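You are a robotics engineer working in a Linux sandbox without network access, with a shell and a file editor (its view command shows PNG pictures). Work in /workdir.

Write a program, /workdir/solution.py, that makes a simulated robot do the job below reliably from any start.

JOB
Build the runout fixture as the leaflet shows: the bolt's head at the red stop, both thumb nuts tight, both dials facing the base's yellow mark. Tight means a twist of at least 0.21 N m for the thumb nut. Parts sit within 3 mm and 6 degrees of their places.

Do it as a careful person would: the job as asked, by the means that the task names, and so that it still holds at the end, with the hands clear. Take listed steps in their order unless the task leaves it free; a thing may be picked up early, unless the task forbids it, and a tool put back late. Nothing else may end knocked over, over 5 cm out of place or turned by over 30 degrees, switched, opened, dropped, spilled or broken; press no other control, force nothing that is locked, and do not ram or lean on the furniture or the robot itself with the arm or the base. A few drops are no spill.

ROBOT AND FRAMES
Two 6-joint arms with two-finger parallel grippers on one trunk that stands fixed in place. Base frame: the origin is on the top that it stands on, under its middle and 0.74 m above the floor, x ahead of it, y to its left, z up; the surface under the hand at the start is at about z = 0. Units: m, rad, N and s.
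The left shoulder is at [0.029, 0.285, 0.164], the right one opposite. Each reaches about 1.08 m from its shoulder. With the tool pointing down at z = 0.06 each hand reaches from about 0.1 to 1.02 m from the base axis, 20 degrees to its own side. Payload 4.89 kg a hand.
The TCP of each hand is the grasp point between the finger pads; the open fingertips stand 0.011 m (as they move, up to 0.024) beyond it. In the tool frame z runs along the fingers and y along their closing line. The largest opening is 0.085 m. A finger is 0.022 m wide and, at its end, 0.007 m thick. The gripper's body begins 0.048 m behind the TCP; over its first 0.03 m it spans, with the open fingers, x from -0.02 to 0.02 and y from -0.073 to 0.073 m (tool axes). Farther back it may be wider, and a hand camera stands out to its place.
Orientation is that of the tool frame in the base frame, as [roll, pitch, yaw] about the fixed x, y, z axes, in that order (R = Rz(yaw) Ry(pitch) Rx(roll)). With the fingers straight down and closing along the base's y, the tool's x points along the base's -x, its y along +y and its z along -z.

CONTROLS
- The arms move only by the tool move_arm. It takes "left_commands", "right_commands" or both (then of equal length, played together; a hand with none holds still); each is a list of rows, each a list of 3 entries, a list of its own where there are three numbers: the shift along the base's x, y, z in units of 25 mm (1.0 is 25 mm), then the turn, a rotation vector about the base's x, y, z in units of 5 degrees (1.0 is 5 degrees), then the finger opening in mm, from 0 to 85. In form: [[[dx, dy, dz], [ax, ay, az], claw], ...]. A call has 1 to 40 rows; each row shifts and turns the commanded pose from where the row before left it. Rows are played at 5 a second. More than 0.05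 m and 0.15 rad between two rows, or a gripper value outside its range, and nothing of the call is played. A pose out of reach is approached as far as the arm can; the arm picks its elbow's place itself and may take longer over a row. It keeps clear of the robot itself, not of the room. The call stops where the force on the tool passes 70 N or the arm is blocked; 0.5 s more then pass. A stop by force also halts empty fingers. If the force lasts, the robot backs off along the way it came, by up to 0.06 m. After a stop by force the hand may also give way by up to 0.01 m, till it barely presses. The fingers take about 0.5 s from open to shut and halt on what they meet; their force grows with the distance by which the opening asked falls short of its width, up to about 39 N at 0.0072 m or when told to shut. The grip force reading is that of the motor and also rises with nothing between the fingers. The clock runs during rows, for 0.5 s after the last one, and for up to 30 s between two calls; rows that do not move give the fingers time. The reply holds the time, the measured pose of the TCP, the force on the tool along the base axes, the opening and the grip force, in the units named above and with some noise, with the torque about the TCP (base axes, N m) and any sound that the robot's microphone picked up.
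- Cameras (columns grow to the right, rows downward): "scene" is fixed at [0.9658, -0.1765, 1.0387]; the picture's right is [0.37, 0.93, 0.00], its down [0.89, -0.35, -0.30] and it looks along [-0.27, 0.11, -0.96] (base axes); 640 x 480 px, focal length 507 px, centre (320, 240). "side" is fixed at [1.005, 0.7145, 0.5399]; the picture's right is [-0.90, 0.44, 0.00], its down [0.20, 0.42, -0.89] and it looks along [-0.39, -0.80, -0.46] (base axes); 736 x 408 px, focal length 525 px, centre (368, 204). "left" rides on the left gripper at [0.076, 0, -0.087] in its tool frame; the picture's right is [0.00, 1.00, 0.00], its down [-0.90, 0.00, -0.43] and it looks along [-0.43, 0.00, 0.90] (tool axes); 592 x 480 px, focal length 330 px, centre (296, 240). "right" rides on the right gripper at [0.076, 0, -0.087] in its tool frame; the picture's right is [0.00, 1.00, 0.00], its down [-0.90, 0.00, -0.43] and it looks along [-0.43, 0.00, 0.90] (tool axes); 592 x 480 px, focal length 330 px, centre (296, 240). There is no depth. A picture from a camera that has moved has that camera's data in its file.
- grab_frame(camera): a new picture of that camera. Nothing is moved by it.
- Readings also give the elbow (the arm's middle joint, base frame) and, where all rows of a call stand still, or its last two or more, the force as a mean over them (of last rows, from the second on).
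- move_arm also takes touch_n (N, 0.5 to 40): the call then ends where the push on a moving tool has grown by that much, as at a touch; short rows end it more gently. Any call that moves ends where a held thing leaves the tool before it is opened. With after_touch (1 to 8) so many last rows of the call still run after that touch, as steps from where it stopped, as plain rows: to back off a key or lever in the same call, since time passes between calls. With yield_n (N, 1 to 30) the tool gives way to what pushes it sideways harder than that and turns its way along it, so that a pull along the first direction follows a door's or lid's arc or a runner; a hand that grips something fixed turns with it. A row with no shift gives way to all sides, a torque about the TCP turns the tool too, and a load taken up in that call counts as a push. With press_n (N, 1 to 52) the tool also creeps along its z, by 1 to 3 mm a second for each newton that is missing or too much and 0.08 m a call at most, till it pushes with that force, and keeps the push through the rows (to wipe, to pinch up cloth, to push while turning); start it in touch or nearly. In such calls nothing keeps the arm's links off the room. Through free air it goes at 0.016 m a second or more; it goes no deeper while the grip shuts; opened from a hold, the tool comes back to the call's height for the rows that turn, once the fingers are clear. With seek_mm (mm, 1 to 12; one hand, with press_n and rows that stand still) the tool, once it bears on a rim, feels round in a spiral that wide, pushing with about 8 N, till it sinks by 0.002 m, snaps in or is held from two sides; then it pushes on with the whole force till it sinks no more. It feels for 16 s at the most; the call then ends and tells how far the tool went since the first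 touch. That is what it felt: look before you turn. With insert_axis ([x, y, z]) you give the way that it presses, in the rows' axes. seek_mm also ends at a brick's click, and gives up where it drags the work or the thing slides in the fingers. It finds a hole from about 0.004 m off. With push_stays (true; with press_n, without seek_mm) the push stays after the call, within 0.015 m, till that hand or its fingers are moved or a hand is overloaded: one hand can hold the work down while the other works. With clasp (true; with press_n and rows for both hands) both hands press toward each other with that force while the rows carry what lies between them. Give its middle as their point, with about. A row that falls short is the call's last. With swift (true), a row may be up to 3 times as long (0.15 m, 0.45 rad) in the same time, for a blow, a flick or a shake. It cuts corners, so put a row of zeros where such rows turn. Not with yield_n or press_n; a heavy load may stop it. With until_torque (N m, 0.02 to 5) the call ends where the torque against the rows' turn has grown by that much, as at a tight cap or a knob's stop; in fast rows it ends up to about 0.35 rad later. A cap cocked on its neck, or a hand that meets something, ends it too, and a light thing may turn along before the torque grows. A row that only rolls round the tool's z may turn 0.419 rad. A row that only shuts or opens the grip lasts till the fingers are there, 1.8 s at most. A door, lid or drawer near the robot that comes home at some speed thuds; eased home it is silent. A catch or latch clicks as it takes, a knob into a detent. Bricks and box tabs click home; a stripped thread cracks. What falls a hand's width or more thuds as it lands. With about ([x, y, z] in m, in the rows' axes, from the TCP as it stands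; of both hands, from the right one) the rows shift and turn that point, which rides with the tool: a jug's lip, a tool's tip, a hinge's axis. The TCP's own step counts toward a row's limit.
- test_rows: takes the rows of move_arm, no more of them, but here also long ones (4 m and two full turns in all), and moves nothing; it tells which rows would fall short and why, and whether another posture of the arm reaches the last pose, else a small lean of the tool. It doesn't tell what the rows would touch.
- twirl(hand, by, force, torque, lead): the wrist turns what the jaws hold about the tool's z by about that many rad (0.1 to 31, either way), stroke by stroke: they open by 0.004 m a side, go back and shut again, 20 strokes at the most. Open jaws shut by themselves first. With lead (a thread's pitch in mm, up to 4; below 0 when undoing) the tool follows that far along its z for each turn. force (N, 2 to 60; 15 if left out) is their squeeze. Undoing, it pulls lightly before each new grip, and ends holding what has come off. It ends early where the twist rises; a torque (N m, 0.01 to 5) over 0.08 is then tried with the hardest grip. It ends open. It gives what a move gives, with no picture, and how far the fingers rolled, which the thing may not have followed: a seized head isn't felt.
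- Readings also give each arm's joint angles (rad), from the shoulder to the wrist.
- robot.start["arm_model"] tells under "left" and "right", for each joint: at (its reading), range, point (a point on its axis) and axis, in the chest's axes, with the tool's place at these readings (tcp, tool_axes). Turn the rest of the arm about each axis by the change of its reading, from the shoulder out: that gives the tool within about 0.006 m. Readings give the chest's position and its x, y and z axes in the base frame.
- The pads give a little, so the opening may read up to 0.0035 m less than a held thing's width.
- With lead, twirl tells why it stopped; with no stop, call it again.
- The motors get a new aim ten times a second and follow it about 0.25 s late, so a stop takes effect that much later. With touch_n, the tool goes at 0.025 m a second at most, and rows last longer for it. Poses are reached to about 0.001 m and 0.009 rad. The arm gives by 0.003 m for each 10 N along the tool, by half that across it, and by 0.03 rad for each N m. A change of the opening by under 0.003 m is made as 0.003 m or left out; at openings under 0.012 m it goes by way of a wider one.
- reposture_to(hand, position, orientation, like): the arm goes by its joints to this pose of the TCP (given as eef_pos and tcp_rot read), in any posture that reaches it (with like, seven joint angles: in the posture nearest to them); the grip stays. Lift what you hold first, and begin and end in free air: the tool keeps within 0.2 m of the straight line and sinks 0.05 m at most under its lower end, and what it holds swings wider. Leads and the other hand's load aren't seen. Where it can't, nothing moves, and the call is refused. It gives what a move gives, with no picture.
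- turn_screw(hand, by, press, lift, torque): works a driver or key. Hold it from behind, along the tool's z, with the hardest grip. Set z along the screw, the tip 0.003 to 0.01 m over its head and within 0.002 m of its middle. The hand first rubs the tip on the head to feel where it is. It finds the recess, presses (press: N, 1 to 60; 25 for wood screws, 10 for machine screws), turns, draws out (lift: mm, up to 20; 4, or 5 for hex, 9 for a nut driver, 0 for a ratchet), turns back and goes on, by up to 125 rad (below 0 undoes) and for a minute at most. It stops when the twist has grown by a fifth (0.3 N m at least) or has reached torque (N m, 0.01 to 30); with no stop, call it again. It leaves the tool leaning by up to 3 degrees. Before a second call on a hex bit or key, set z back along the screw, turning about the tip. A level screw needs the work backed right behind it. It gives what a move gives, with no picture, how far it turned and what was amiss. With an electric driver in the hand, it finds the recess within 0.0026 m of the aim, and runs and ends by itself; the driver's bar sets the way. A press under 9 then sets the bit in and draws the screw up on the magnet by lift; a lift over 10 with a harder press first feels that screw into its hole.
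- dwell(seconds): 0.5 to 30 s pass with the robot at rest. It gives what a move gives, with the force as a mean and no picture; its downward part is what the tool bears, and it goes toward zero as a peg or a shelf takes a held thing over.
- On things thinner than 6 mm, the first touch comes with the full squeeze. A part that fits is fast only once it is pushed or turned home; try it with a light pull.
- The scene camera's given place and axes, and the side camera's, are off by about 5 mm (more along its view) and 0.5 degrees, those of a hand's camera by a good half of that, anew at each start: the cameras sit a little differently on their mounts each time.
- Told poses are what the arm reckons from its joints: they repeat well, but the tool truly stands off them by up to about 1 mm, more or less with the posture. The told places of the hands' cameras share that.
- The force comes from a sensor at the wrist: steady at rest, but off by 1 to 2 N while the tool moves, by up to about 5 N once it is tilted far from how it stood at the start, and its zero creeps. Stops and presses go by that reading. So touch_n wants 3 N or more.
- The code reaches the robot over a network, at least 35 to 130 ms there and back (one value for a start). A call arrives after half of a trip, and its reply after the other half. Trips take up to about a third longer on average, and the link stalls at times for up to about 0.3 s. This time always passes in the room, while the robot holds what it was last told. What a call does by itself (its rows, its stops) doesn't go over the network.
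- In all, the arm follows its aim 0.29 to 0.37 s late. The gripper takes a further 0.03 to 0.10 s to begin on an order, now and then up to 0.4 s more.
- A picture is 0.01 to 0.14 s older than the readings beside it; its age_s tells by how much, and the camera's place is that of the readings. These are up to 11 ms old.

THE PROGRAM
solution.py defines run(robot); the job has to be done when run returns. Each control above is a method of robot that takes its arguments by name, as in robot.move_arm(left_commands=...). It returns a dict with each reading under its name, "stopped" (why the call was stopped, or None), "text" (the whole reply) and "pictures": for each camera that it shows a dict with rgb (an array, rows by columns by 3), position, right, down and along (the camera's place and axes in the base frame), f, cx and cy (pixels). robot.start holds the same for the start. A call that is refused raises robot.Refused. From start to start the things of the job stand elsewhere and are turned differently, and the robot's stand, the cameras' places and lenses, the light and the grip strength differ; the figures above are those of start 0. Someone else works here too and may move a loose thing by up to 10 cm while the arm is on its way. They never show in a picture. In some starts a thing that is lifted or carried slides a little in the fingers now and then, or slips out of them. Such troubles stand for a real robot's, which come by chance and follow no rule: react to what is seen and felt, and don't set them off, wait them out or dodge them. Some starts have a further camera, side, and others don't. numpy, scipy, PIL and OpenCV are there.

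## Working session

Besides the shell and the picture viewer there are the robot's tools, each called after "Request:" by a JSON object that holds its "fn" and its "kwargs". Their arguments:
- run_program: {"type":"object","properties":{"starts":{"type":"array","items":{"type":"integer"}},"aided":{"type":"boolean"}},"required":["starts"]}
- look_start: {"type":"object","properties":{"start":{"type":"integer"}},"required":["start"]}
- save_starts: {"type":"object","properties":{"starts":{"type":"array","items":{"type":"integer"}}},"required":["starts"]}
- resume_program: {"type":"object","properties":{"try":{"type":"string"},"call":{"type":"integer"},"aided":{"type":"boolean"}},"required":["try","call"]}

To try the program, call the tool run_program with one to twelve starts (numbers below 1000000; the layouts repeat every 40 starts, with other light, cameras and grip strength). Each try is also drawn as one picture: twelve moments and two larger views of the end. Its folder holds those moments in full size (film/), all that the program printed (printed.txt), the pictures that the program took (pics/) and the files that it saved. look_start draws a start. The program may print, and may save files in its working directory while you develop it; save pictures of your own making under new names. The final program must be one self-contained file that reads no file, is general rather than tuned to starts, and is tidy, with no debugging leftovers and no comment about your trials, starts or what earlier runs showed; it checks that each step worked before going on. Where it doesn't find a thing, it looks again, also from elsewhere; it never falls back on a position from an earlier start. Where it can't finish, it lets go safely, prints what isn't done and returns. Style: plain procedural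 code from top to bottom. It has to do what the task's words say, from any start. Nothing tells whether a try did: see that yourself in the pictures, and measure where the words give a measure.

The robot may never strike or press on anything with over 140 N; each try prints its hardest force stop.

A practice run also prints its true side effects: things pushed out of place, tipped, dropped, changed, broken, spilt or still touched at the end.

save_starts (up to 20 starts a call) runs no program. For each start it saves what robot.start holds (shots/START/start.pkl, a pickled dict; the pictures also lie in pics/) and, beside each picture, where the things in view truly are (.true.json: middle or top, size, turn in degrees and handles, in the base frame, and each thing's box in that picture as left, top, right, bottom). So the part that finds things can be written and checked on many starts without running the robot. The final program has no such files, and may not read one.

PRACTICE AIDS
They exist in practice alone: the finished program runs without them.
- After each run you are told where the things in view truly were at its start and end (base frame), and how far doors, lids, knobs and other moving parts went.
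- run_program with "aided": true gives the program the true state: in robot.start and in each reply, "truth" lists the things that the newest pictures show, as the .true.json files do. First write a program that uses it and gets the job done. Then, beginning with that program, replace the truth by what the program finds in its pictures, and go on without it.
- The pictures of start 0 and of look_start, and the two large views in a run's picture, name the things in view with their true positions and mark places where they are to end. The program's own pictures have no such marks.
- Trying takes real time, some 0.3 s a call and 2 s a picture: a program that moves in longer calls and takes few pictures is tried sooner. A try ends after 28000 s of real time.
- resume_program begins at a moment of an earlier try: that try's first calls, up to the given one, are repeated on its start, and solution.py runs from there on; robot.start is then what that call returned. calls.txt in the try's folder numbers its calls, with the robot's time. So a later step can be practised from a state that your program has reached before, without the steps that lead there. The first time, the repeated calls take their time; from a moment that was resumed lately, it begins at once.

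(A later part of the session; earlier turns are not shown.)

```bash
cd /workdir && nproc && free -m && ls && wc -l src/*.py
```

```text
2
               total        used        free      shared  buff/cache   available
Mem:            3984         274        3788          13          92        3710
Swap:              0           0           0
build.py
data
dev.py
dev1.py
dev1b.py
ed.py
pics
runs
shots
show.sh
solution.py
src
start0
t1.py
t10.py
t11.py
t12.py
t13.py
t14.py
t15.py
t16.py
t17.py
t18.py
t19.py
t2.py
t20.py
t3.py
t4.py
t5.py
t6.py
t7.py
t8.py
t9.py
tmp
tools.py
tv.py
x1.py
   27 src/a_head.py
  146 src/b_geom.py
  111 src/c_parts.py
  205 src/d_see.py
   35 src/dev_collect.py
  132 src/dev_hooks.py
  193 src/e_find.py
  113 src/f_room.py
  204 src/g_move.py
  147 src/h_plan.py
  235 src/i_carry.py
  198 src/j_job.py
 1746 total
```

```bash
cd /workdir && cat src/a_head.py src/b_geom.py src/c_parts.py
```

```text
"""Builds the runout fixture: dowels, risers, vee blocks, stop, bolt, columns, bridge, washers, thumb nuts, dials.

Every part is a small solid model. The hand cameras find a part by fitting its edges in several pictures, a height map
of the bench decides how it can be gripped and carried, and every step is checked by feel and by sight.
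Lengths are in metres, except in the tables of shapes, which are in millimetres.
"""
from functools import lru_cache
from types import SimpleNamespace as Record

import cv2
import numpy as np
from scipy.spatial import cKDTree
from scipy.spatial.transform import Rotation

MM = 0.001
EYE = np.eye(4)
X, Y, Z = np.eye(3)


class Trouble(Exception):
    """A step did not work and may be tried again."""


class Stuck(Exception):
    """The job cannot be finished."""


# ---------------------------------------------------------------- frames and solids

def frame(at=(0, 0, 0), turn=(0, 0, 0)):
    """A 4x4 pose from a position and a rotation vector."""
    pose = np.eye(4)
    pose[:3, :3] = Rotation.from_rotvec(turn).as_matrix()
    pose[:3, 3] = at
    return pose


def shift(x, y, z):
    """A shift in millimetres."""
    return frame(np.array([x, y, z]) * MM)


def spin(axis, degrees):
    return frame(turn=np.radians(degrees) * np.asarray(axis, float))


def moved(pose, by=(0, 0, 0), turn=(0, 0, 0)):
    """The pose turned about its own origin and shifted, both along the outer axes."""
    result = frame(pose[:3, 3] + by, turn)
    result[:3, :3] = result[:3, :3] @ pose[:3, :3]
    return result


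def gap(start, end):
    """The shift and the rotation vector that lead from one pose to another."""
    return end[:3, 3] - start[:3, 3], Rotation.from_matrix(end[:3, :3] @ start[:3, :3].T).as_rotvec()


def apply(pose, points):
    return points @ pose[:3, :3].T + pose[:3, 3]


def inverse(pose):
    return np.linalg.inv(pose)


def norm(vectors):
    return np.linalg.norm(vectors, axis=-1)


def unit(vectors):
    return vectors / (norm(vectors)[..., None] + 1e-12)


def degrees_between(a, b):
    return np.degrees(np.arccos(np.clip(unit(a) @ unit(b), -1, 1)))


def steps(low, high, most):
    return np.linspace(low, high, int(np.ceil((high - low) / most)) + 1)


def lattice(*axes):
    return np.stack(np.meshgrid(*axes, indexing="ij"), -1).reshape(-1, len(axes))


def rectangle(length, width, x=0, y=0):
    return np.array([[1, -1], [1, 1], [-1, 1], [-1, -1]]) * [length / 2, width / 2] + [x, y]


def circle(diameter, x=0, y=0, sides=24):
    angle = np.arange(sides) * 2 * np.pi / sides
    return np.c_[np.cos(angle), np.sin(angle)] * diameter * 0.502 + [x, y]


def edge_samples(a, b, one, other, smooth, pitch):
    """Points along an edge; each row holds place, direction, the two face normals and whether it is rounded."""
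    count = max(1, round(norm(b - a) / pitch))
    points = a + (np.arange(count)[:, None] + 0.5) / count * (b - a)
    return np.c_[points * MM, np.tile(np.r_[unit(b - a), one, other, smooth], (count, 1))]


def placed_edges(edges, place):
    turned = edges[:, 3:12].reshape(-1, 3) @ place[:3, :3].T
    return np.c_[apply(place, edges[:, :3]), turned.reshape(-1, 9), edges[:, 12]]


def prism(outline, low, high, place=EYE, pitch=2.5, skin=1.5):
    """A convex solid: an anticlockwise outline drawn along z. With many sides it counts as round."""
    outline = np.asarray(outline, float)
    foot, top = (np.c_[outline, np.full(len(outline), z)] for z in (low, high))
    sides = unit(np.cross(np.roll(foot, -1, 0) - foot, Z))
    edges, points = [], []
    for i, side in enumerate(sides):
        j = (i + 1) % len(sides)
        edges += [edge_samples(foot[i], foot[j], side, -Z, 0, pitch), edge_samples(top[i], top[j], side, Z, 0, pitch),
                  edge_samples(foot[j], top[j], side, sides[j], len(sides) > 8, pitch)]
        length = norm(foot[j] - foot[i])
        wall = lattice(steps(0, length, skin), steps(0, high - low, skin))
        points.append(foot[i] + wall[:, :1] / length * (foot[j] - foot[i]) + wall[:, 1:] * Z)
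    offsets = (sides * foot).sum(1)
    cap = lattice(*(steps(a, b, skin) for a, b in zip(outline.min(0), outline.max(0))), [low, high])
    points.append(cap[(cap @ sides.T <= offsets + 1e-6).all(1)])
    normals = np.vstack([sides, Z, -Z]) @ place[:3, :3].T
    return Record(normals=normals, offsets=np.r_[offsets, high, -low] * MM + normals @ place[:3, 3],
                  edges=placed_edges(np.vstack(edges), place), skin=apply(place, np.vstack(points) * MM),
                  corners=apply(place, np.vstack([foot, top]) * MM))


def block(xs, ys, zs, **options):
    return prism(rectangle(abs(xs[1] - xs[0]), abs(ys[1] - ys[0]), np.mean(xs), np.mean(ys)), *sorted(zs), **options)


def mark(outline, z, facing=1, place=EYE, pitch=2.5):
    """The rim of a hole or a label on a flat face."""
    points = np.c_[outline, np.full(len(outline), z)]
    edges = [edge_samples(a, b, facing * Z, facing * Z, 0, pitch) for a, b in zip(points, np.roll(points, -1, 0))]
    return placed_edges(np.vstack(edges), place)


def depth_in(solid, points):
    return (solid.offsets - points @ solid.normals.T).min(-1)


def shape(solids, marks=()):
    """Solids joined into one model, without the edges that lie in the joints."""
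    edges = list(marks)
    for solid in solids:
        own = solid.edges
        keep = np.ones(len(own), bool)
        for other in solids:
            if other is not solid:
                for side in (-1, 1):
                    keep &= depth_in(other, own[:, :3] + side * 0.2 * MM * unit(own[:, 6:9] - own[:, 9:12])) < 0
        edges.append(own[keep])
    skin = np.vstack([solid.skin for solid in solids])
    return Record(solids=solids, edges=np.vstack(edges), skin=skin, radius=norm(skin).max(),
                  corners=np.vstack([solid.corners for solid in solids]))


def screened(points, eye, solids):
    """Which of the points are hidden from the eye by one of the solids."""
    hidden = np.zeros(len(points), bool)
    for solid in solids:
        near = solid.offsets - 0.25 * MM - points @ solid.normals.T
        far = solid.offsets - 0.25 * MM - solid.normals @ eye
        crossing = near / (near - far + 1e-12)
        enter = np.where(near < 0, np.where(far < 0, 2, crossing), 0).max(1)
        leave = np.where(far < 0, crossing, 1).min(1)
        hidden |= enter < leave
    return hidden


# ---------------------------------------------------------------- the kit

ALONG_X = spin(Y, 90) @ spin(Z, 90)
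ALONG_Y = spin(X, -90)
MAT_TOP, BASE_TOP = 10, 30


def rod(diameter, low, high, x=0, y=0, place=EYE, **options):
    return prism(circle(diameter, x, y, 24 if diameter > 15 else 16), low, high, place, **options)


def holes(diameter, places, z, facing=1):
    return [mark(circle(diameter, x, y, 24 if diameter > 15 else 16), z, facing) for x, y in places]


def through_holes(diameter, places, half):
    return holes(diameter, places, half) + holes(diameter, places, -half, -1)


def ring(outer, inner, height):
    return shape([rod(outer, 0, height)], holes(inner, [(0, 0)], height))


PAIR = [(0, -20), (0, 20)]
BASE = shape([block((-45, 45), (-155, 155), (MAT_TOP, BASE_TOP))],
             holes(13.4, [(20, 62), (-20, 62), (20, -62), (-20, -62), (0, -100)], BASE_TOP)
             + [mark(rectangle(21.6, 21.6, 0, y), BASE_TOP) for y in (-130, 130)])
DOWEL = shape([rod(12, -15.7, 15.7), rod(9.6, -17, 17)])
RISER = shape([block((-15, 15), (-32, 32), (-6, 6))], through_holes(13.7, PAIR, 6))
VEE = shape([prism([(0, -14), (32, -14), (32, 14), (14.5, 14), (0, -0.5)], -15, 15, ALONG_X),
             prism([(0, -14), (0, -0.5), (-14.5, 14), (-32, 14), (-32, -14)], -15, 15, ALONG_X)],
            holes(13.7, PAIR, -14, -1))
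VEE.edges = VEE.edges[(abs(VEE.edges[:, 3]) < 0.9) | (abs(VEE.edges[:, 1]) > MM)]
VEE.edges[(abs(VEE.edges[:, 3]) > 0.9) & (abs(VEE.edges[:, 1]) < 20 * MM), 12] = 1
STOP = shape([rod(14, -20, 31.2), rod(12.4, -32, 32)])
BOLT = shape([rod(15.7, -75, 83.3, place=ALONG_Y), rod(12, 83.3, 85, place=ALONG_Y), rod(22, -85, -84.2, place=ALONG_Y),
              prism(circle(27.4, sides=6), -84.2, -75.6, ALONG_Y)])
COLUMN = shape([block((-10, 10), (-10, 10), (-55, 27)), rod(10, 27, 53.5), rod(8.4, 53.5, 55)])
BRIDGE = shape([block((-15, 15), (-145, 145), (-6, 6))],
               through_holes(11, [(0, -130), (0, 130)], 6) + through_holes(8.7, [(0, -33), (0, 33)], 6))
WASHER = shape([rod(26, -2, 2)], through_holes(11, [(0, 0)], 2))
NUT = shape([rod(28, -3, 8), rod(18, -8, -3)], through_holes(11.5, [(0, 0)], 8))
DIAL = shape([rod(51.5, -9.5, 6, place=ALONG_X), rod(54, 6, 9.5, place=ALONG_X), rod(7, 25.5, 35),
              rod(12, -31.5, -25.5), rod(8, -49.5, -31.5), rod(4, -67.5, -49.5)])
POST = ring(22, 9, 40)
LEAN = spin(Y, -28)
LEAFLET = shape([block((-3, 0), (-211, 211), (0, 303), place=LEAN)], [mark(rectangle(398, 302, 0, 151), 0, 1, LEAN @ ALONG_X)])
LEAFLET.edges = LEAFLET.edges[apply(inverse(LEAN), LEAFLET.edges[:, :3])[:, 0] > -MM]

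# The mat and its holders, in the bench frame: the base's middle at table height, x toward its yellow mark.
MAT = (-73, 213), (-358, 358)
RINGS = [(x, -195) for x in (-5, 55, 115, 175)]
POSTS = [(-15, 225), (-15, 315)]
SOCKETS = [(100, 197), (170, 197)]
PEGS = [(100, 265), (170, 265)]
HOLDERS = ([(shape([block(*MAT, (0, MAT_TOP))]), EYE), (BASE, EYE)]
           + [(ring(22, 14, 10), shift(x, y, MAT_TOP)) for x, y in RINGS + [(-35, -262)]]
           + [(POST, shift(x, y, MAT_TOP)) for x, y in POSTS]
           + [(shape([block((-16, 16), (-16, 16), (0, 14))]), shift(x, y, MAT_TOP)) for x, y in SOCKETS]
           + [(shape([rod(18, 0, 8), rod(9, 8, 12)]), shift(x, y, MAT_TOP)) for x, y in PEGS]
           + [(shape([block((-22, 22), (-6, 6), (0, 14))]), shift(105, y, MAT_TOP)) for y in (-87, 87)]
           + [(shape([block((-15, 15), (-6, 6), (0, 15))]), shift(175, y, MAT_TOP)) for y in (-48, 48)])


def hold(place, width, across, up, cost=0):
    """A place for the pads: they close along the place's y and should cover the patch in its x and z."""
    return Record(place=place, width=width, cost=cost, patch=apply(place, lattice(steps(*across, 2), [0], steps(*up, 1)) * MM))


def kind(model, count, sure, rests, fold, flips, holds, homes=()):
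    """sure: the least score of a true fit. rests: the model's axes that point up when it lies still. fold: how many
    turns about z look alike (24: round). flips: whether it is the same upside down. homes: its places in holders."""
    turns = [spin(Z, 360 * k / fold) for k in range(fold)]
    return Record(model=model, count=count, sure=sure, rests=rests, round=fold == 24, turns=turns, holds=holds,
                  homes=homes, alike=turns + [spin(Y, 180) @ turn for turn in turns if flips])


CROSS = spin(Z, 90)
KINDS = {
    "bridge": kind(BRIDGE, 1, 0.4, [Z], 2, True, [hold(CROSS, 30, (-11, 11), (-5, 6))], [shift(105, 0, 24)]),
    "bolt": kind(BOLT, 1, 0.3, [Z], 1, True, [hold(CROSS, 16, (-11, 11), (-6, 6))], [shift(175, 0, 26)]),
    "column": kind(COLUMN, 2, 0.3, [Z, X], 4, False, [hold(EYE, 20, (-10, 10), (3, 27))],
                   [shift(x, y, 65) for x, y in SOCKETS]),
    "stop": kind(STOP, 1, 0.35, [Z, X], 24, False, [hold(EYE, 14, (0, 0), (12, 32)), hold(ALONG_Y, 64, (-4, 4), (-4, 4), 2)],
                 [shift(-35, -262, 42)]),
    "washer": kind(WASHER, 2, 0.38, [Z], 24, True, [hold(EYE, 26, (0, 0), (-3.5, 2))], [shift(x, y, 20) for x, y in PEGS]),
    "dial": kind(DIAL, 2, 0.26, [X, -X], 1, False, [hold(CROSS, 19, (-11, 11), (-4, 24), -1), hold(EYE, 8, (-5, 5), (-50, -36), 4)]
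                 + [hold(spin(X, turn), 54, (-9, 9), (-2, 2), abs(turn) / 100) for turn in range(-45, 46, 15)],
                 [shift(x, y, 81.5) @ spin(Z, yaw) for x, y in POSTS for yaw in range(0, 180, 15)]),
    "riser": kind(RISER, 2, 0.4, [Z, X], 2, True, [hold(CROSS, 30, (-11, 11), (-3.5, 6)), hold(EYE, 64, (-11, 11), (-3.5, 6))]),
    "vee": kind(VEE, 2, 0.33, [Z, X, -Z, Y], 2, False, [hold(CROSS, 30, (-11, 11), (-10, 0)), hold(EYE, 64, (-11, 11), (-6, 12))]),
    "nut": kind(NUT, 2, 0.36, [Z, X, -Z], 24, False, [hold(EYE, 28, (0, 0), (-3, 8))]),
    "dowel": kind(DOWEL, 4, 0.27, [Z, X], 24, True, [hold(EYE, 12, (0, 0), (1, 16)), hold(ALONG_Y, 34, (-4, 4), (-4, 4), 2)],
                  [shift(x, y, 27) for x, y in RINGS]),
}
LOOK_ALIKE = {"vee": [spin(Y, turn) for turn in (-20, 20, 90, 180, 270)],
              "nut": [spin(Y, 180), spin(Y, 180) @ shift(0, 0, -5)],
              "dial": [spin(X, turn) for turn in range(6, 360, 6)] + [spin(a, turn) for a in (Y, Z) for turn in (-12, 12)]}

# The leaflet's steps in their order, each with the pose in which the part is to end.
STEPS = ([("dowel", shift(x, y, 35)) for y in (-62, 62) for x in (-20, 20)]
         + [("riser", shift(0, y, 36) @ CROSS) for y in (-62, 62)]
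         + [("vee", shift(0, y, 56) @ CROSS) for y in (-62, 62)]
         + [("stop", shift(0, -100, 50)), ("bolt", shift(0, -7.7, 67))]
         + [("column", shift(0, y, 73)) for y in (-130, 130)]
         + [("bridge", shift(0, 0, 106))]
         + [("washer", shift(0, y, 114)) for y in (-130, 130)]
         + [("nut", shift(0, y, 124)) for y in (-130, 130)]
         + [("dial", shift(0, y, 143.5)) for y in (-33, 33)])
```

```bash
cd /workdir && cat src/d_see.py src/e_find.py
```

```text
# ---------------------------------------------------------------- fitting models to pictures

def make_view(picture, pose, blinds=()):
    """A picture with its camera pose, its colour slopes and the solids of the hand that block the sight."""
    image = cv2.GaussianBlur(picture["rgb"].astype(np.float32), (0, 0), 0.6)
    level = cv2.GaussianBlur(image.mean(2), (0, 0), 4)[..., None] + 25
    view = Record(rgb=picture["rgb"], pose=pose, f=picture["f"], centre=np.array([picture["cx"], picture["cy"]]) - 0.5,
                  slopes=[cv2.Sobel(image, -1, *order, scale=1 / 8) / level for order in ((1, 0), (0, 1))],
                  open=np.zeros(image.shape[:2], np.uint8))
    view.open[4:-4, 4:-4] = 1
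    for outline in blinds:
        cv2.fillConvexPoly(view.open, cv2.convexHull(np.int32(view.f * outline + view.centre)), 0)
    return view


def project(view, points):
    local = (points - view.pose[:3, 3]) @ view.pose[:3, :3]
    return view.f * local[..., :2] / np.maximum(local[..., 2:], 0.01) + view.centre


def pixel_values(image, pixels):
    column, row = np.moveaxis(np.rint(pixels).astype(int), -1, 0)
    return image[np.clip(row, 0, image.shape[0] - 1), np.clip(column, 0, image.shape[1] - 1)]


def visible_edges(view, model, pose, others=()):
    """The model's edge points that the camera can see, in the outer frame."""
    eye = apply(inverse(pose), view.pose[:3, 3])
    edges = model.edges
    ray = unit(eye - edges[:, :3])
    one, other = (ray * edges[:, 6:9]).sum(1), (ray * edges[:, 9:12]).sum(1)
    edges = edges[np.where(edges[:, 12] > 0, one * other < 0, np.maximum(one, other) > 0.05)]
    edges = placed_edges(edges[~screened(edges[:, :3], eye, model.solids)], pose)
    edges = edges[pixel_values(view.open, project(view, edges[:, :3])) > 0]
    for thing in others:
        back = inverse(thing.pose)
        edges = edges[~screened(apply(back, edges[:, :3]), apply(back, view.pose[:3, 3]), thing.model.solids)]
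    return edges


def match_edges(view, edges, reach):
    """For each edge point: how its pixel moves across the edge per metre, how far off the nearest picture edge is,
    and how clear that is (0 to 1)."""
    points = edges[:, :3]
    pixels = project(view, points)
    along = unit(project(view, points + 0.1 * MM * edges[:, 3:6]) - pixels)
    across = along[:, ::-1] * [1, -1]
    offsets = np.arange(-np.ceil(4 * reach) - 1, np.ceil(4 * reach) + 2) / 2
    probes = (pixels[:, None] + offsets[:, None] * across[:, None]).astype(np.float32)
    right, down = (cv2.remap(slope, probes, None, cv2.INTER_CUBIC) for slope in view.slopes)
    strength = (norm(right * across[:, None, :1] + down * across[:, None, 1:])
                - 0.8 * norm(right * along[:, None, :1] + down * along[:, None, 1:]))
    middle = np.maximum(strength[:, 1:-1], 0)
    peaks = (middle >= strength[:, :-2]) & (middle > strength[:, 2:])
    worth = peaks * middle / (middle + 0.08) * np.exp(-0.5 * (offsets[1:-1] / reach) ** 2)
    best = worth.argmax(1)
    a, b, c = (strength[np.arange(len(best)), best + k] for k in range(3))
    miss = offsets[best + 1] + 0.5 * np.clip(0.5 * (a - c) / (a - 2 * b + c - 1e-9), -1, 1)
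    depth = (points - view.pose[:3, 3]) @ view.pose[:3, 2]
    pull = np.c_[view.f * across, -(across * (pixels - view.centre)).sum(1)] / depth[:, None]
    return pull @ view.pose[:3, :3].T, miss, worth.max(1)


def robust_step(rows, misses, worth, reach, stiffness):
    """The least-squares step that explains the misses, with far-off matches counting little."""
    step = np.zeros(rows.shape[1])
    for _ in range(4):
        weighted = rows.T * worth / (1 + (2 * (misses - rows @ step) / reach) ** 2)
        step = np.linalg.solve(weighted @ rows + np.diag(stiffness), weighted @ misses)
    return step


def fit(model, pose, views, others=(), reaches=(4, 3, 2, 1.5, 1, 1), freedom=np.eye(6)):
    """Moves the model onto the pictures' edges, along the given mixtures of shift and turn.
    Returns the pose and a score from 0 to 1."""
    score = 0
    for reach in reaches:
        matches = []
        for view in views:
            edges = visible_edges(view, model, pose, others)
            if len(edges):
                pull, miss, worth = match_edges(view, edges, reach)
                matches.append(np.c_[pull, np.cross(edges[:, :3] - pose[:3, 3], pull), miss, worth])
        if not matches:
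            return pose, 0
        matches = np.vstack(matches)
        stiffness = freedom ** 2 @ np.repeat([1, model.radius ** 2], 3) / (1.5 * MM) ** 2
        step = robust_step(matches[:, :6] @ freedom.T, matches[:, 6], matches[:, 7], reach, stiffness) @ freedom
        pose = moved(pose, step[:3], step[3:])
        score = matches[:, 7].sum() / (len(matches) + 10)
    return pose, score


def snapshot(view, model, pose, others):
    """A model made of the edges that this picture shows clearly, just where it shows them."""
    edges = visible_edges(view, model, pose, others)
    if len(edges):
        pull, miss, worth = match_edges(view, edges, 2)
        edges[:, :3] += pull * (miss / (pull ** 2).sum(1))[:, None]
        edges[:, 6:] = np.r_[-view.pose[:3, 2], -view.pose[:3, 2], 0]
        edges = edges[worth > 0.25]
    return Record(edges=placed_edges(edges, inverse(pose)), solids=[], radius=model.radius)


def calibrate(views, tools, mount, base):
    """Fits the camera's place on the hand and the base's place, given the tool poses of views of the base."""
    for reach in (10, 8, 6, 4, 3, 2, 1.5, 1, 1):
        matches = []
        for view, tool in zip(views, tools):
            view.pose = tool @ mount
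            edges = visible_edges(view, BASE, base)
            edges = edges[edges[:, 2] > base[2, 3] + (BASE_TOP - 0.5) * MM]
            pull, miss, worth = match_edges(view, edges, reach)
            camera = [-part @ tool[:3, :3] for part in (pull, np.cross(edges[:, :3] - view.pose[:3, 3], pull))]
            matches.append(np.c_[np.hstack(camera), pull, np.cross(edges[:, :3] - base[:3, 3], pull)[:, 2], miss, worth])
        matches = np.vstack(matches)
        step = robust_step(matches[:, :10], matches[:, 10], matches[:, 11], reach, np.full(10, 1e3))
        mount, base = moved(mount, step[:3], step[3:6]), moved(base, step[6:9], step[9] * Z)
    return mount, base, matches[:, 11].mean()


# ---------------------------------------------------------------- searching for models

CELL = 2.5 * MM
BINS = 8


def edge_pixels(view, known):
    """Rays through the picture's edge points that the known things do not explain, rays through points a little
    farther along those edges, and their clearness."""
    explained = 1 - view.open
    for other in known:
        column, row = np.rint(project(view, visible_edges(view, other.model, other.pose)[:, :3])).astype(int).T
        explained[row, column] = 1
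        if other.model is LEAFLET:
            cv2.fillConvexPoly(explained, cv2.convexHull(np.int32(project(view, apply(other.pose, LEAFLET.corners)))), 1)
    explained = cv2.dilate(explained, np.ones((5, 5), np.uint8))
    right, down = view.slopes
    xx, xy, yy = (cv2.GaussianBlur((a * b).sum(2), (0, 0), 0.7) for a, b in ((right, right), (right, down), (down, down)))
    strength = np.hypot(xx - yy, 2 * xy) ** 0.5
    row, column = np.nonzero((strength > 0.025) & (explained == 0))
    angle = np.arctan2(2 * xy[row, column], (xx - yy)[row, column]) / 2
    pixels, across, strength_here = np.c_[column, row], np.c_[np.cos(angle), np.sin(angle)], strength[row, column]
    ridge = strength_here >= np.maximum(pixel_values(strength, pixels + across), pixel_values(strength, pixels - across))
    rays = [np.c_[(p[ridge] - view.centre) / view.f, np.ones(ridge.sum())] @ view.pose[:3, :3].T
            for p in (pixels, pixels + across[:, ::-1] * [1, -1])]
    return rays[0], rays[1], (strength_here / (strength_here + 0.08))[ridge]


def direction_bin(vectors):
    return np.arctan2(vectors[:, 1], vectors[:, 0]) / np.pi * BINS


def edge_volume(views, low, high, top, known=()):
    """For each height, direction and place: how well the pictures agree on a level edge there (0 to 255)."""
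    size = np.ceil((high - low) / CELL).astype(int)
    cells = lattice(*map(np.arange, size)) * CELL + low
    rays = [edge_pixels(view, known) for view in views]
    volume = np.zeros((int(top / CELL) + 1, BINS, *size), np.uint8)
    for layer in range(len(volume)):
        total, seen = np.zeros((*size, BINS), np.float32), np.full(len(cells), 0.5, np.float32)
        for view, (first, second, worth) in zip(views, rays):
            eye = view.pose[:3, 3]
            here, ahead = (eye[:2] + (layer * CELL - eye[2]) * ray[:, :2] / ray[:, 2:] for ray in (first, second))
            index = np.rint((here - low) / CELL).astype(int)
            inside = ((index >= 0) & (index < size)).all(1) & (first[:, 2] < 0)
            direction = np.floor(direction_bin(ahead - here)[inside]).astype(int)
            votes = np.zeros_like(total)
            for turn in (0, 1):
                np.maximum.at(votes, (*index[inside].T, (direction + turn) % BINS), worth[inside])
            total += votes + cv2.dilate(votes, np.ones((3, 3), np.uint8))
            seen += pixel_values(view.open, project(view, np.c_[cells, np.full(len(cells), layer * CELL)]))
        volume[layer] = np.moveaxis(total * 127 / seen.reshape(*size, 1), 2, 0)
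    return volume


def template(model, pose):
    """The volume's cells, from the model's middle, where its edges show from above."""
    edges = placed_edges(model.edges, pose)
    one, other = edges[:, 8], edges[:, 11]
    edges = edges[np.where(edges[:, 12] > 0, one * other < 0, np.maximum(one, other) > 0.3) & (abs(edges[:, 5]) < 0.75)]
    back = inverse(pose)
    edges = edges[~screened(apply(back, edges[:, :3]), apply(back, Z), model.solids)]
    edges = edges[::len(edges) // 60 + 1]
    return np.rint([edges[:, 2] / CELL, direction_bin(edges[:, 3:5]), *edges[:, :2].T / CELL]).astype(int)


def search(model, attitudes, volume, low, count):
    """The best places for the model in any of the attitudes (poses that fix its turn and height)."""
    rim = int(model.radius / CELL) + 2
    size = volume.shape[2:]
    windows = np.lib.stride_tricks.sliding_window_view(np.pad(volume, [(0, 0), (0, 0), (rim, rim), (rim, rim)]), size, (2, 3))
    best, choice = np.zeros(size, np.float32), np.zeros(size, int)
    for number, attitude in enumerate(attitudes):
        layer, direction, x, y = template(model, attitude)
        keep = layer < len(volume)
        score = windows[layer[keep], direction[keep] % BINS, x[keep] + rim, y[keep] + rim].sum(0, np.uint16)
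        score = score * np.float32(1 / (keep.sum() + 4))
        choice[score > best] = number
        np.maximum(best, score, out=best)
    peaks = np.argwhere(best == cv2.dilate(best, np.ones((5, 5), np.uint8)))
    peaks = peaks[np.argsort(-best[tuple(peaks.T)])[:count]]
    return [moved(attitudes[choice[tuple(peak)]], np.r_[low + peak * CELL, 0]) for peak in peaks]


# ---------------------------------------------------------------- telling what lies where

FLAT = np.eye(6)[[0, 1, 5]]
TABLE_LOW, TABLE_HIGH = np.array([-0.26, -0.52]), np.array([0.30, 0.52])


def thing(name, model, pose, state):
    """state: fixed (not a part), loose, held, or set (in its final place)."""
    return Record(name=name, model=model, pose=pose, state=state, tight=False)


def near(things, point, reach, but=None):
    return [t for t in things if t is not but and t.state != "held" and norm(t.pose[:3, 3] - point) < reach + t.model.radius]


def views_of(views, point, most=7):
    showing = [view for view in views if pixel_values(view.open, project(view, point))]
    return sorted(showing, key=lambda view: norm(view.pose[:3, 3] - point))[:most]


def turn_between(start, end):
    axis = np.cross(start, end)
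    return np.radians(degrees_between(start, end)) * (unit(axis) if norm(axis) > 1e-6 else Y)


def resting(model, pose, floor):
    """The pose moved up or down till the model's lowest point is at the floor's height."""
    return moved(pose, (floor * MM - apply(pose, model.corners)[:, 2].min()) * Z)


def attitudes(sort, rest, tilts, floors):
    """The ways in which a part can lie on floors of these heights with that axis up, level or leaning."""
    poses = []
    for tilt in tilts if sort.model.radius < 0.08 else (0,):
        ways = 1 if not tilt else 2 if sort.round else round(0.4 * tilt)
        for way in range(ways):
            lean = spin(Y, tilt) @ spin(Z, 360 * way / ways) @ frame(turn=turn_between(rest, Z))
            step = 360 if sort.round and lean[2, 2] ** 2 > 0.99 else min(15, 0.4 / sort.model.radius)
            poses += [resting(sort.model, spin(Z, yaw) @ lean, floor) for yaw in np.arange(0, 360, step) for floor in floors]
    return poses


def levelled(sort, pose):
    """The nearest pose in which the part sits in a holder or lies flat, or None."""
    for home in sort.homes:
        if norm(home[:3, 3] - pose[:3, 3]) < 4 * MM and abs(pose[2, 2]) > 0.95:
            pose = moved(pose, turn=turn_between(pose[:3, 2], np.sign(pose[2, 2]) * Z))
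            return moved(pose, (home[2, 3] - pose[2, 3]) * Z)
    ups = [pose[:3, :3] @ turn[:3, :3] @ rest for rest in sort.rests for turn in sort.alike]
    if sort.round and len(sort.rests) > 1:
        ups.append(unit(Z - pose[2, 2] * pose[:3, 2]))
    up = max(ups, key=lambda axis: axis[2])
    pose = moved(pose, turn=turn_between(up, Z))
    flat = min((resting(sort.model, pose, floor) for floor in (0, MAT_TOP, BASE_TOP)), key=lambda p: abs(p[2, 3] - pose[2, 3]))
    return flat if degrees_between(up, Z) < 20 and abs(flat[2, 3] - pose[2, 3]) < 3 * MM else None


def dial_side(pose, views):
    """Above zero where the views say that the dial's printed face is where the pose has it, below zero where not."""
    votes = 0
    disc = np.vstack([circle(diameter, sides=60) for diameter in range(4, 44, 2)]) * MM
    for view in views:
        facing = unit(view.pose[:3, 3] - pose[:3, 3]) @ pose[:3, 0]
        pixels = project(view, apply(pose, np.c_[np.full(len(disc), np.sign(facing) * 9.5 * MM), disc]))
        if abs(facing) > 0.4 and pixel_values(view.open, pixels).mean() > 0.9:
            colours = pixel_values(cv2.GaussianBlur(view.rgb, (0, 0), 0.8), pixels).astype(float)
            red = (colours[:, 0] - colours[:, 1]) / (colours.mean(1) + 25)
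            needle = np.clip((np.percentile(red, 99.5) - np.median(red)) / 0.035 - 1, -1, 2)
            votes += facing * (needle + np.clip((np.median(colours) - 170) / 100, -0.7, 0.7))
    return votes


def fit_part(name, pose, views, things, reaches=(4, 3, 2, 1.5, 1, 1)):
    """Fits a part near a guess; a level pose is taken where it explains the pictures about as well as a leaning one."""
    sort = KINDS[name]
    views = views_of(views, pose[:3, 3])
    others = [t for t in near(things, pose[:3, 3], sort.model.radius + 0.04) if t.model is not HOLDERS[0][0]]
    pose, score = fit(sort.model, pose, views, others, reaches)
    for _ in range(2 if score > sort.sure - 0.08 and name in LOOK_ALIKE else 0):
        rivals = sorted((pose @ other for other in LOOK_ALIKE[name]), key=lambda p: -fit(sort.model, p, views, (), (2,))[1])
        pose, score = max([(pose, score)] + [fit(sort.model, rival, views, others, reaches) for rival in rivals[:5]],
                          key=lambda found: found[1])
    if name == "dial" and dial_side(pose, views) < 0:
        pose, score = fit(sort.model, pose @ spin(Z, 180), views, others)
    flat = levelled(sort, pose)
    if flat is not None:
        flat, flat_score = fit(sort.model, flat, views, others, reaches, FLAT)
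        if flat_score > score - 0.05:
            pose, score = flat, max(score, flat_score)
    if sort.round and abs(pose[2, 2]) < 0.9999:
        level = unit(np.cross(Z, pose[:3, 2]))
        pose[:3, :2] = np.c_[np.cross(level, pose[:3, 2]), level]
    return pose, score


def is_started(pose, seat):
    """Whether a part at this pose is in line with a seat and in it, though perhaps not all the way."""
    by = gap(seat, pose)[0]
    return norm(by[:2]) < 3 * MM and -3 * MM < by[2] < 10.5 * MM


def overlaps(name, pose, things):
    """Whether a part at this pose would reach into the table or into a known thing, its own seat aside."""
    sort = KINDS[name]
    points = apply(pose, sort.model.skin[::7])
    seats = [*sort.homes, *(goal for step, goal in STEPS if step == name)]
    seated = any(is_started(pose, seat) for seat in seats)
    inside = points[:, 2] < -3 * MM
    for other in near(things, pose[:3, 3], sort.model.radius):
        if other.state == "loose" or other.name == name or not seated:
            local = apply(inverse(other.pose), points)
            for solid in other.model.solids:
                inside |= depth_in(solid, local) > (-MM if other.model is LEAFLET else 1.5 * MM)
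            if other.state != "fixed" and norm(other.pose[:3, 3] - pose[:3, 3]) < 8 * MM:
                return True
    return inside.mean() > 0.04


def others_than(job, part):
    return [t for t in job.things if t is not part]


def forget(job, part, why):
    """Strikes a part off the map, so that it is looked for again, and believed less readily at the same spot."""
    job.things = others_than(job, part)
    job.doubted.append(part)
    job.searches = [(part.pose[:3, 3], 60), (None, 0.03), (part.pose[:3, 3], 15)]
    return Trouble(f"the {part.name} {why}")


def missing(job, name):
    return KINDS[name].count - sum(t.name == name for t in job.things)


def accept(job, guesses, views, surer):
    """Adds the guesses that fit best as loose parts, while parts of their kind are missing."""
    fits = [(name, *fit_part(name, pose, views, job.things)) for name, pose in guesses if not overlaps(name, pose, job.things)]
    doubts = [KINDS[name].sure - score + 0.03 * sum(t.name == name and norm(gap(t.pose, pose)[0]) < 8 * MM for t in job.doubted)
              for name, pose, score in fits]
    for (name, pose, _), doubt in sorted(zip(fits, doubts), key=lambda pair: pair[1]):
        if doubt < -surer and missing(job, name) and not overlaps(name, pose, job.things):
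            note("found", name, pose, pose, KINDS[name].sure - doubt)  # dev
            job.things.append(thing(name, KINDS[name].model, pose, "loose"))


def identify(job, views, low=TABLE_LOW, high=TABLE_HIGH, floors=(0, MAT_TOP)):
    """Looks in the views for the parts whose place is not known: in their holders and places first, then anywhere."""
    begun = STEPS[:sum(t.state == "set" for t in job.things) + 2]
    likely = [(name, home) for name, sort in KINDS.items() for home in sort.homes] + begun
    accept(job, [(name, pose) for name, pose in likely if missing(job, name)], views, 0.08)
    for tilts, surer in ((0,), 0.08), ((0, 15, 30, 45), 0):
        wanted = [name for name in KINDS if missing(job, name)]
        if wanted:
            volume = edge_volume(views, low, high, 0.06 + max(floors) * MM, [t for t in job.things if t.state != "held"])
            accept(job, [(name, pose) for name in wanted for rest in KINDS[name].rests for pose in
                         search(KINDS[name].model, attitudes(KINDS[name], rest, tilts, floors), volume, low, 16)], views, surer)


def find_base(view):
    low, high = np.array([0.25, -0.4]), np.array([0.75, 0.4])
    volume = edge_volume([view], low, high, 0.035)
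    guesses = search(BASE, [spin(Z, yaw) for yaw in range(-30, 31, 2)], volume, low, 5)
    return max((fit(BASE, guess, [view], freedom=FLAT) for guess in guesses), key=lambda found: found[1])


def find_leaflet(views):
    low, high = np.array([-0.2, -0.15]), np.array([-0.06, 0.15])
    guesses = search(LEAFLET, [spin(Z, yaw) for yaw in range(-15, 16)], edge_volume(views, low, high, 0.1), low, 6)
    pose, _ = max((fit(LEAFLET, guess, views, freedom=FLAT) for guess in guesses), key=lambda found: found[1])
    return max((fit(LEAFLET, pose @ shift(0, y, 0), views, freedom=np.eye(6)[[0, 1, 4, 5]]) for y in range(-30, 31, 6)),
               key=lambda found: found[1])[0]


def find_clutter(views):
    """Points that fill the big, brightly coloured things beside the mat, such as cloths."""
    xs, ys, zs = steps(-0.45, 0.3, 0.01), steps(-0.8, 0.8, 0.01), steps(0.01, 0.14, 0.01)
    points = lattice(xs, ys, zs)
    border = lattice(steps(-0.05, 0.2, 0.01), [-0.38, 0.38], [0])
    colours = [cv2.cvtColor(cv2.medianBlur(view.rgb, 7), cv2.COLOR_RGB2HSV).astype(int) for view in views]
    wood = np.median(np.concatenate([pixel_values(hsv, project(view, border))[pixel_values(view.open, project(view, border)) > 0, 0]
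                                     for view, hsv in zip(views, colours)]))
    votes, seen = np.zeros((2, len(points)))
    for view, hsv in zip(views, colours):
        vivid = (abs((hsv[..., 0] - wood + 90) % 180 - 90) > 5) & (hsv[..., 1] > 85)
        pixels = project(view, points)
        seen += pixel_values(view.open, pixels)
        votes += pixel_values(view.open * vivid, pixels)
    full = (votes >= np.maximum(2, 0.7 * seen)) & (abs(points[:, 1]) > MAT[1][1] * MM - 0.05)
    full = np.logical_and.accumulate(full.reshape(len(xs), len(ys), len(zs)), 2)
    full &= cv2.morphologyEx(np.uint8(full[..., 0]), cv2.MORPH_OPEN, np.ones((5, 5), np.uint8))[..., None] > 0
    return points[full.ravel()]
```

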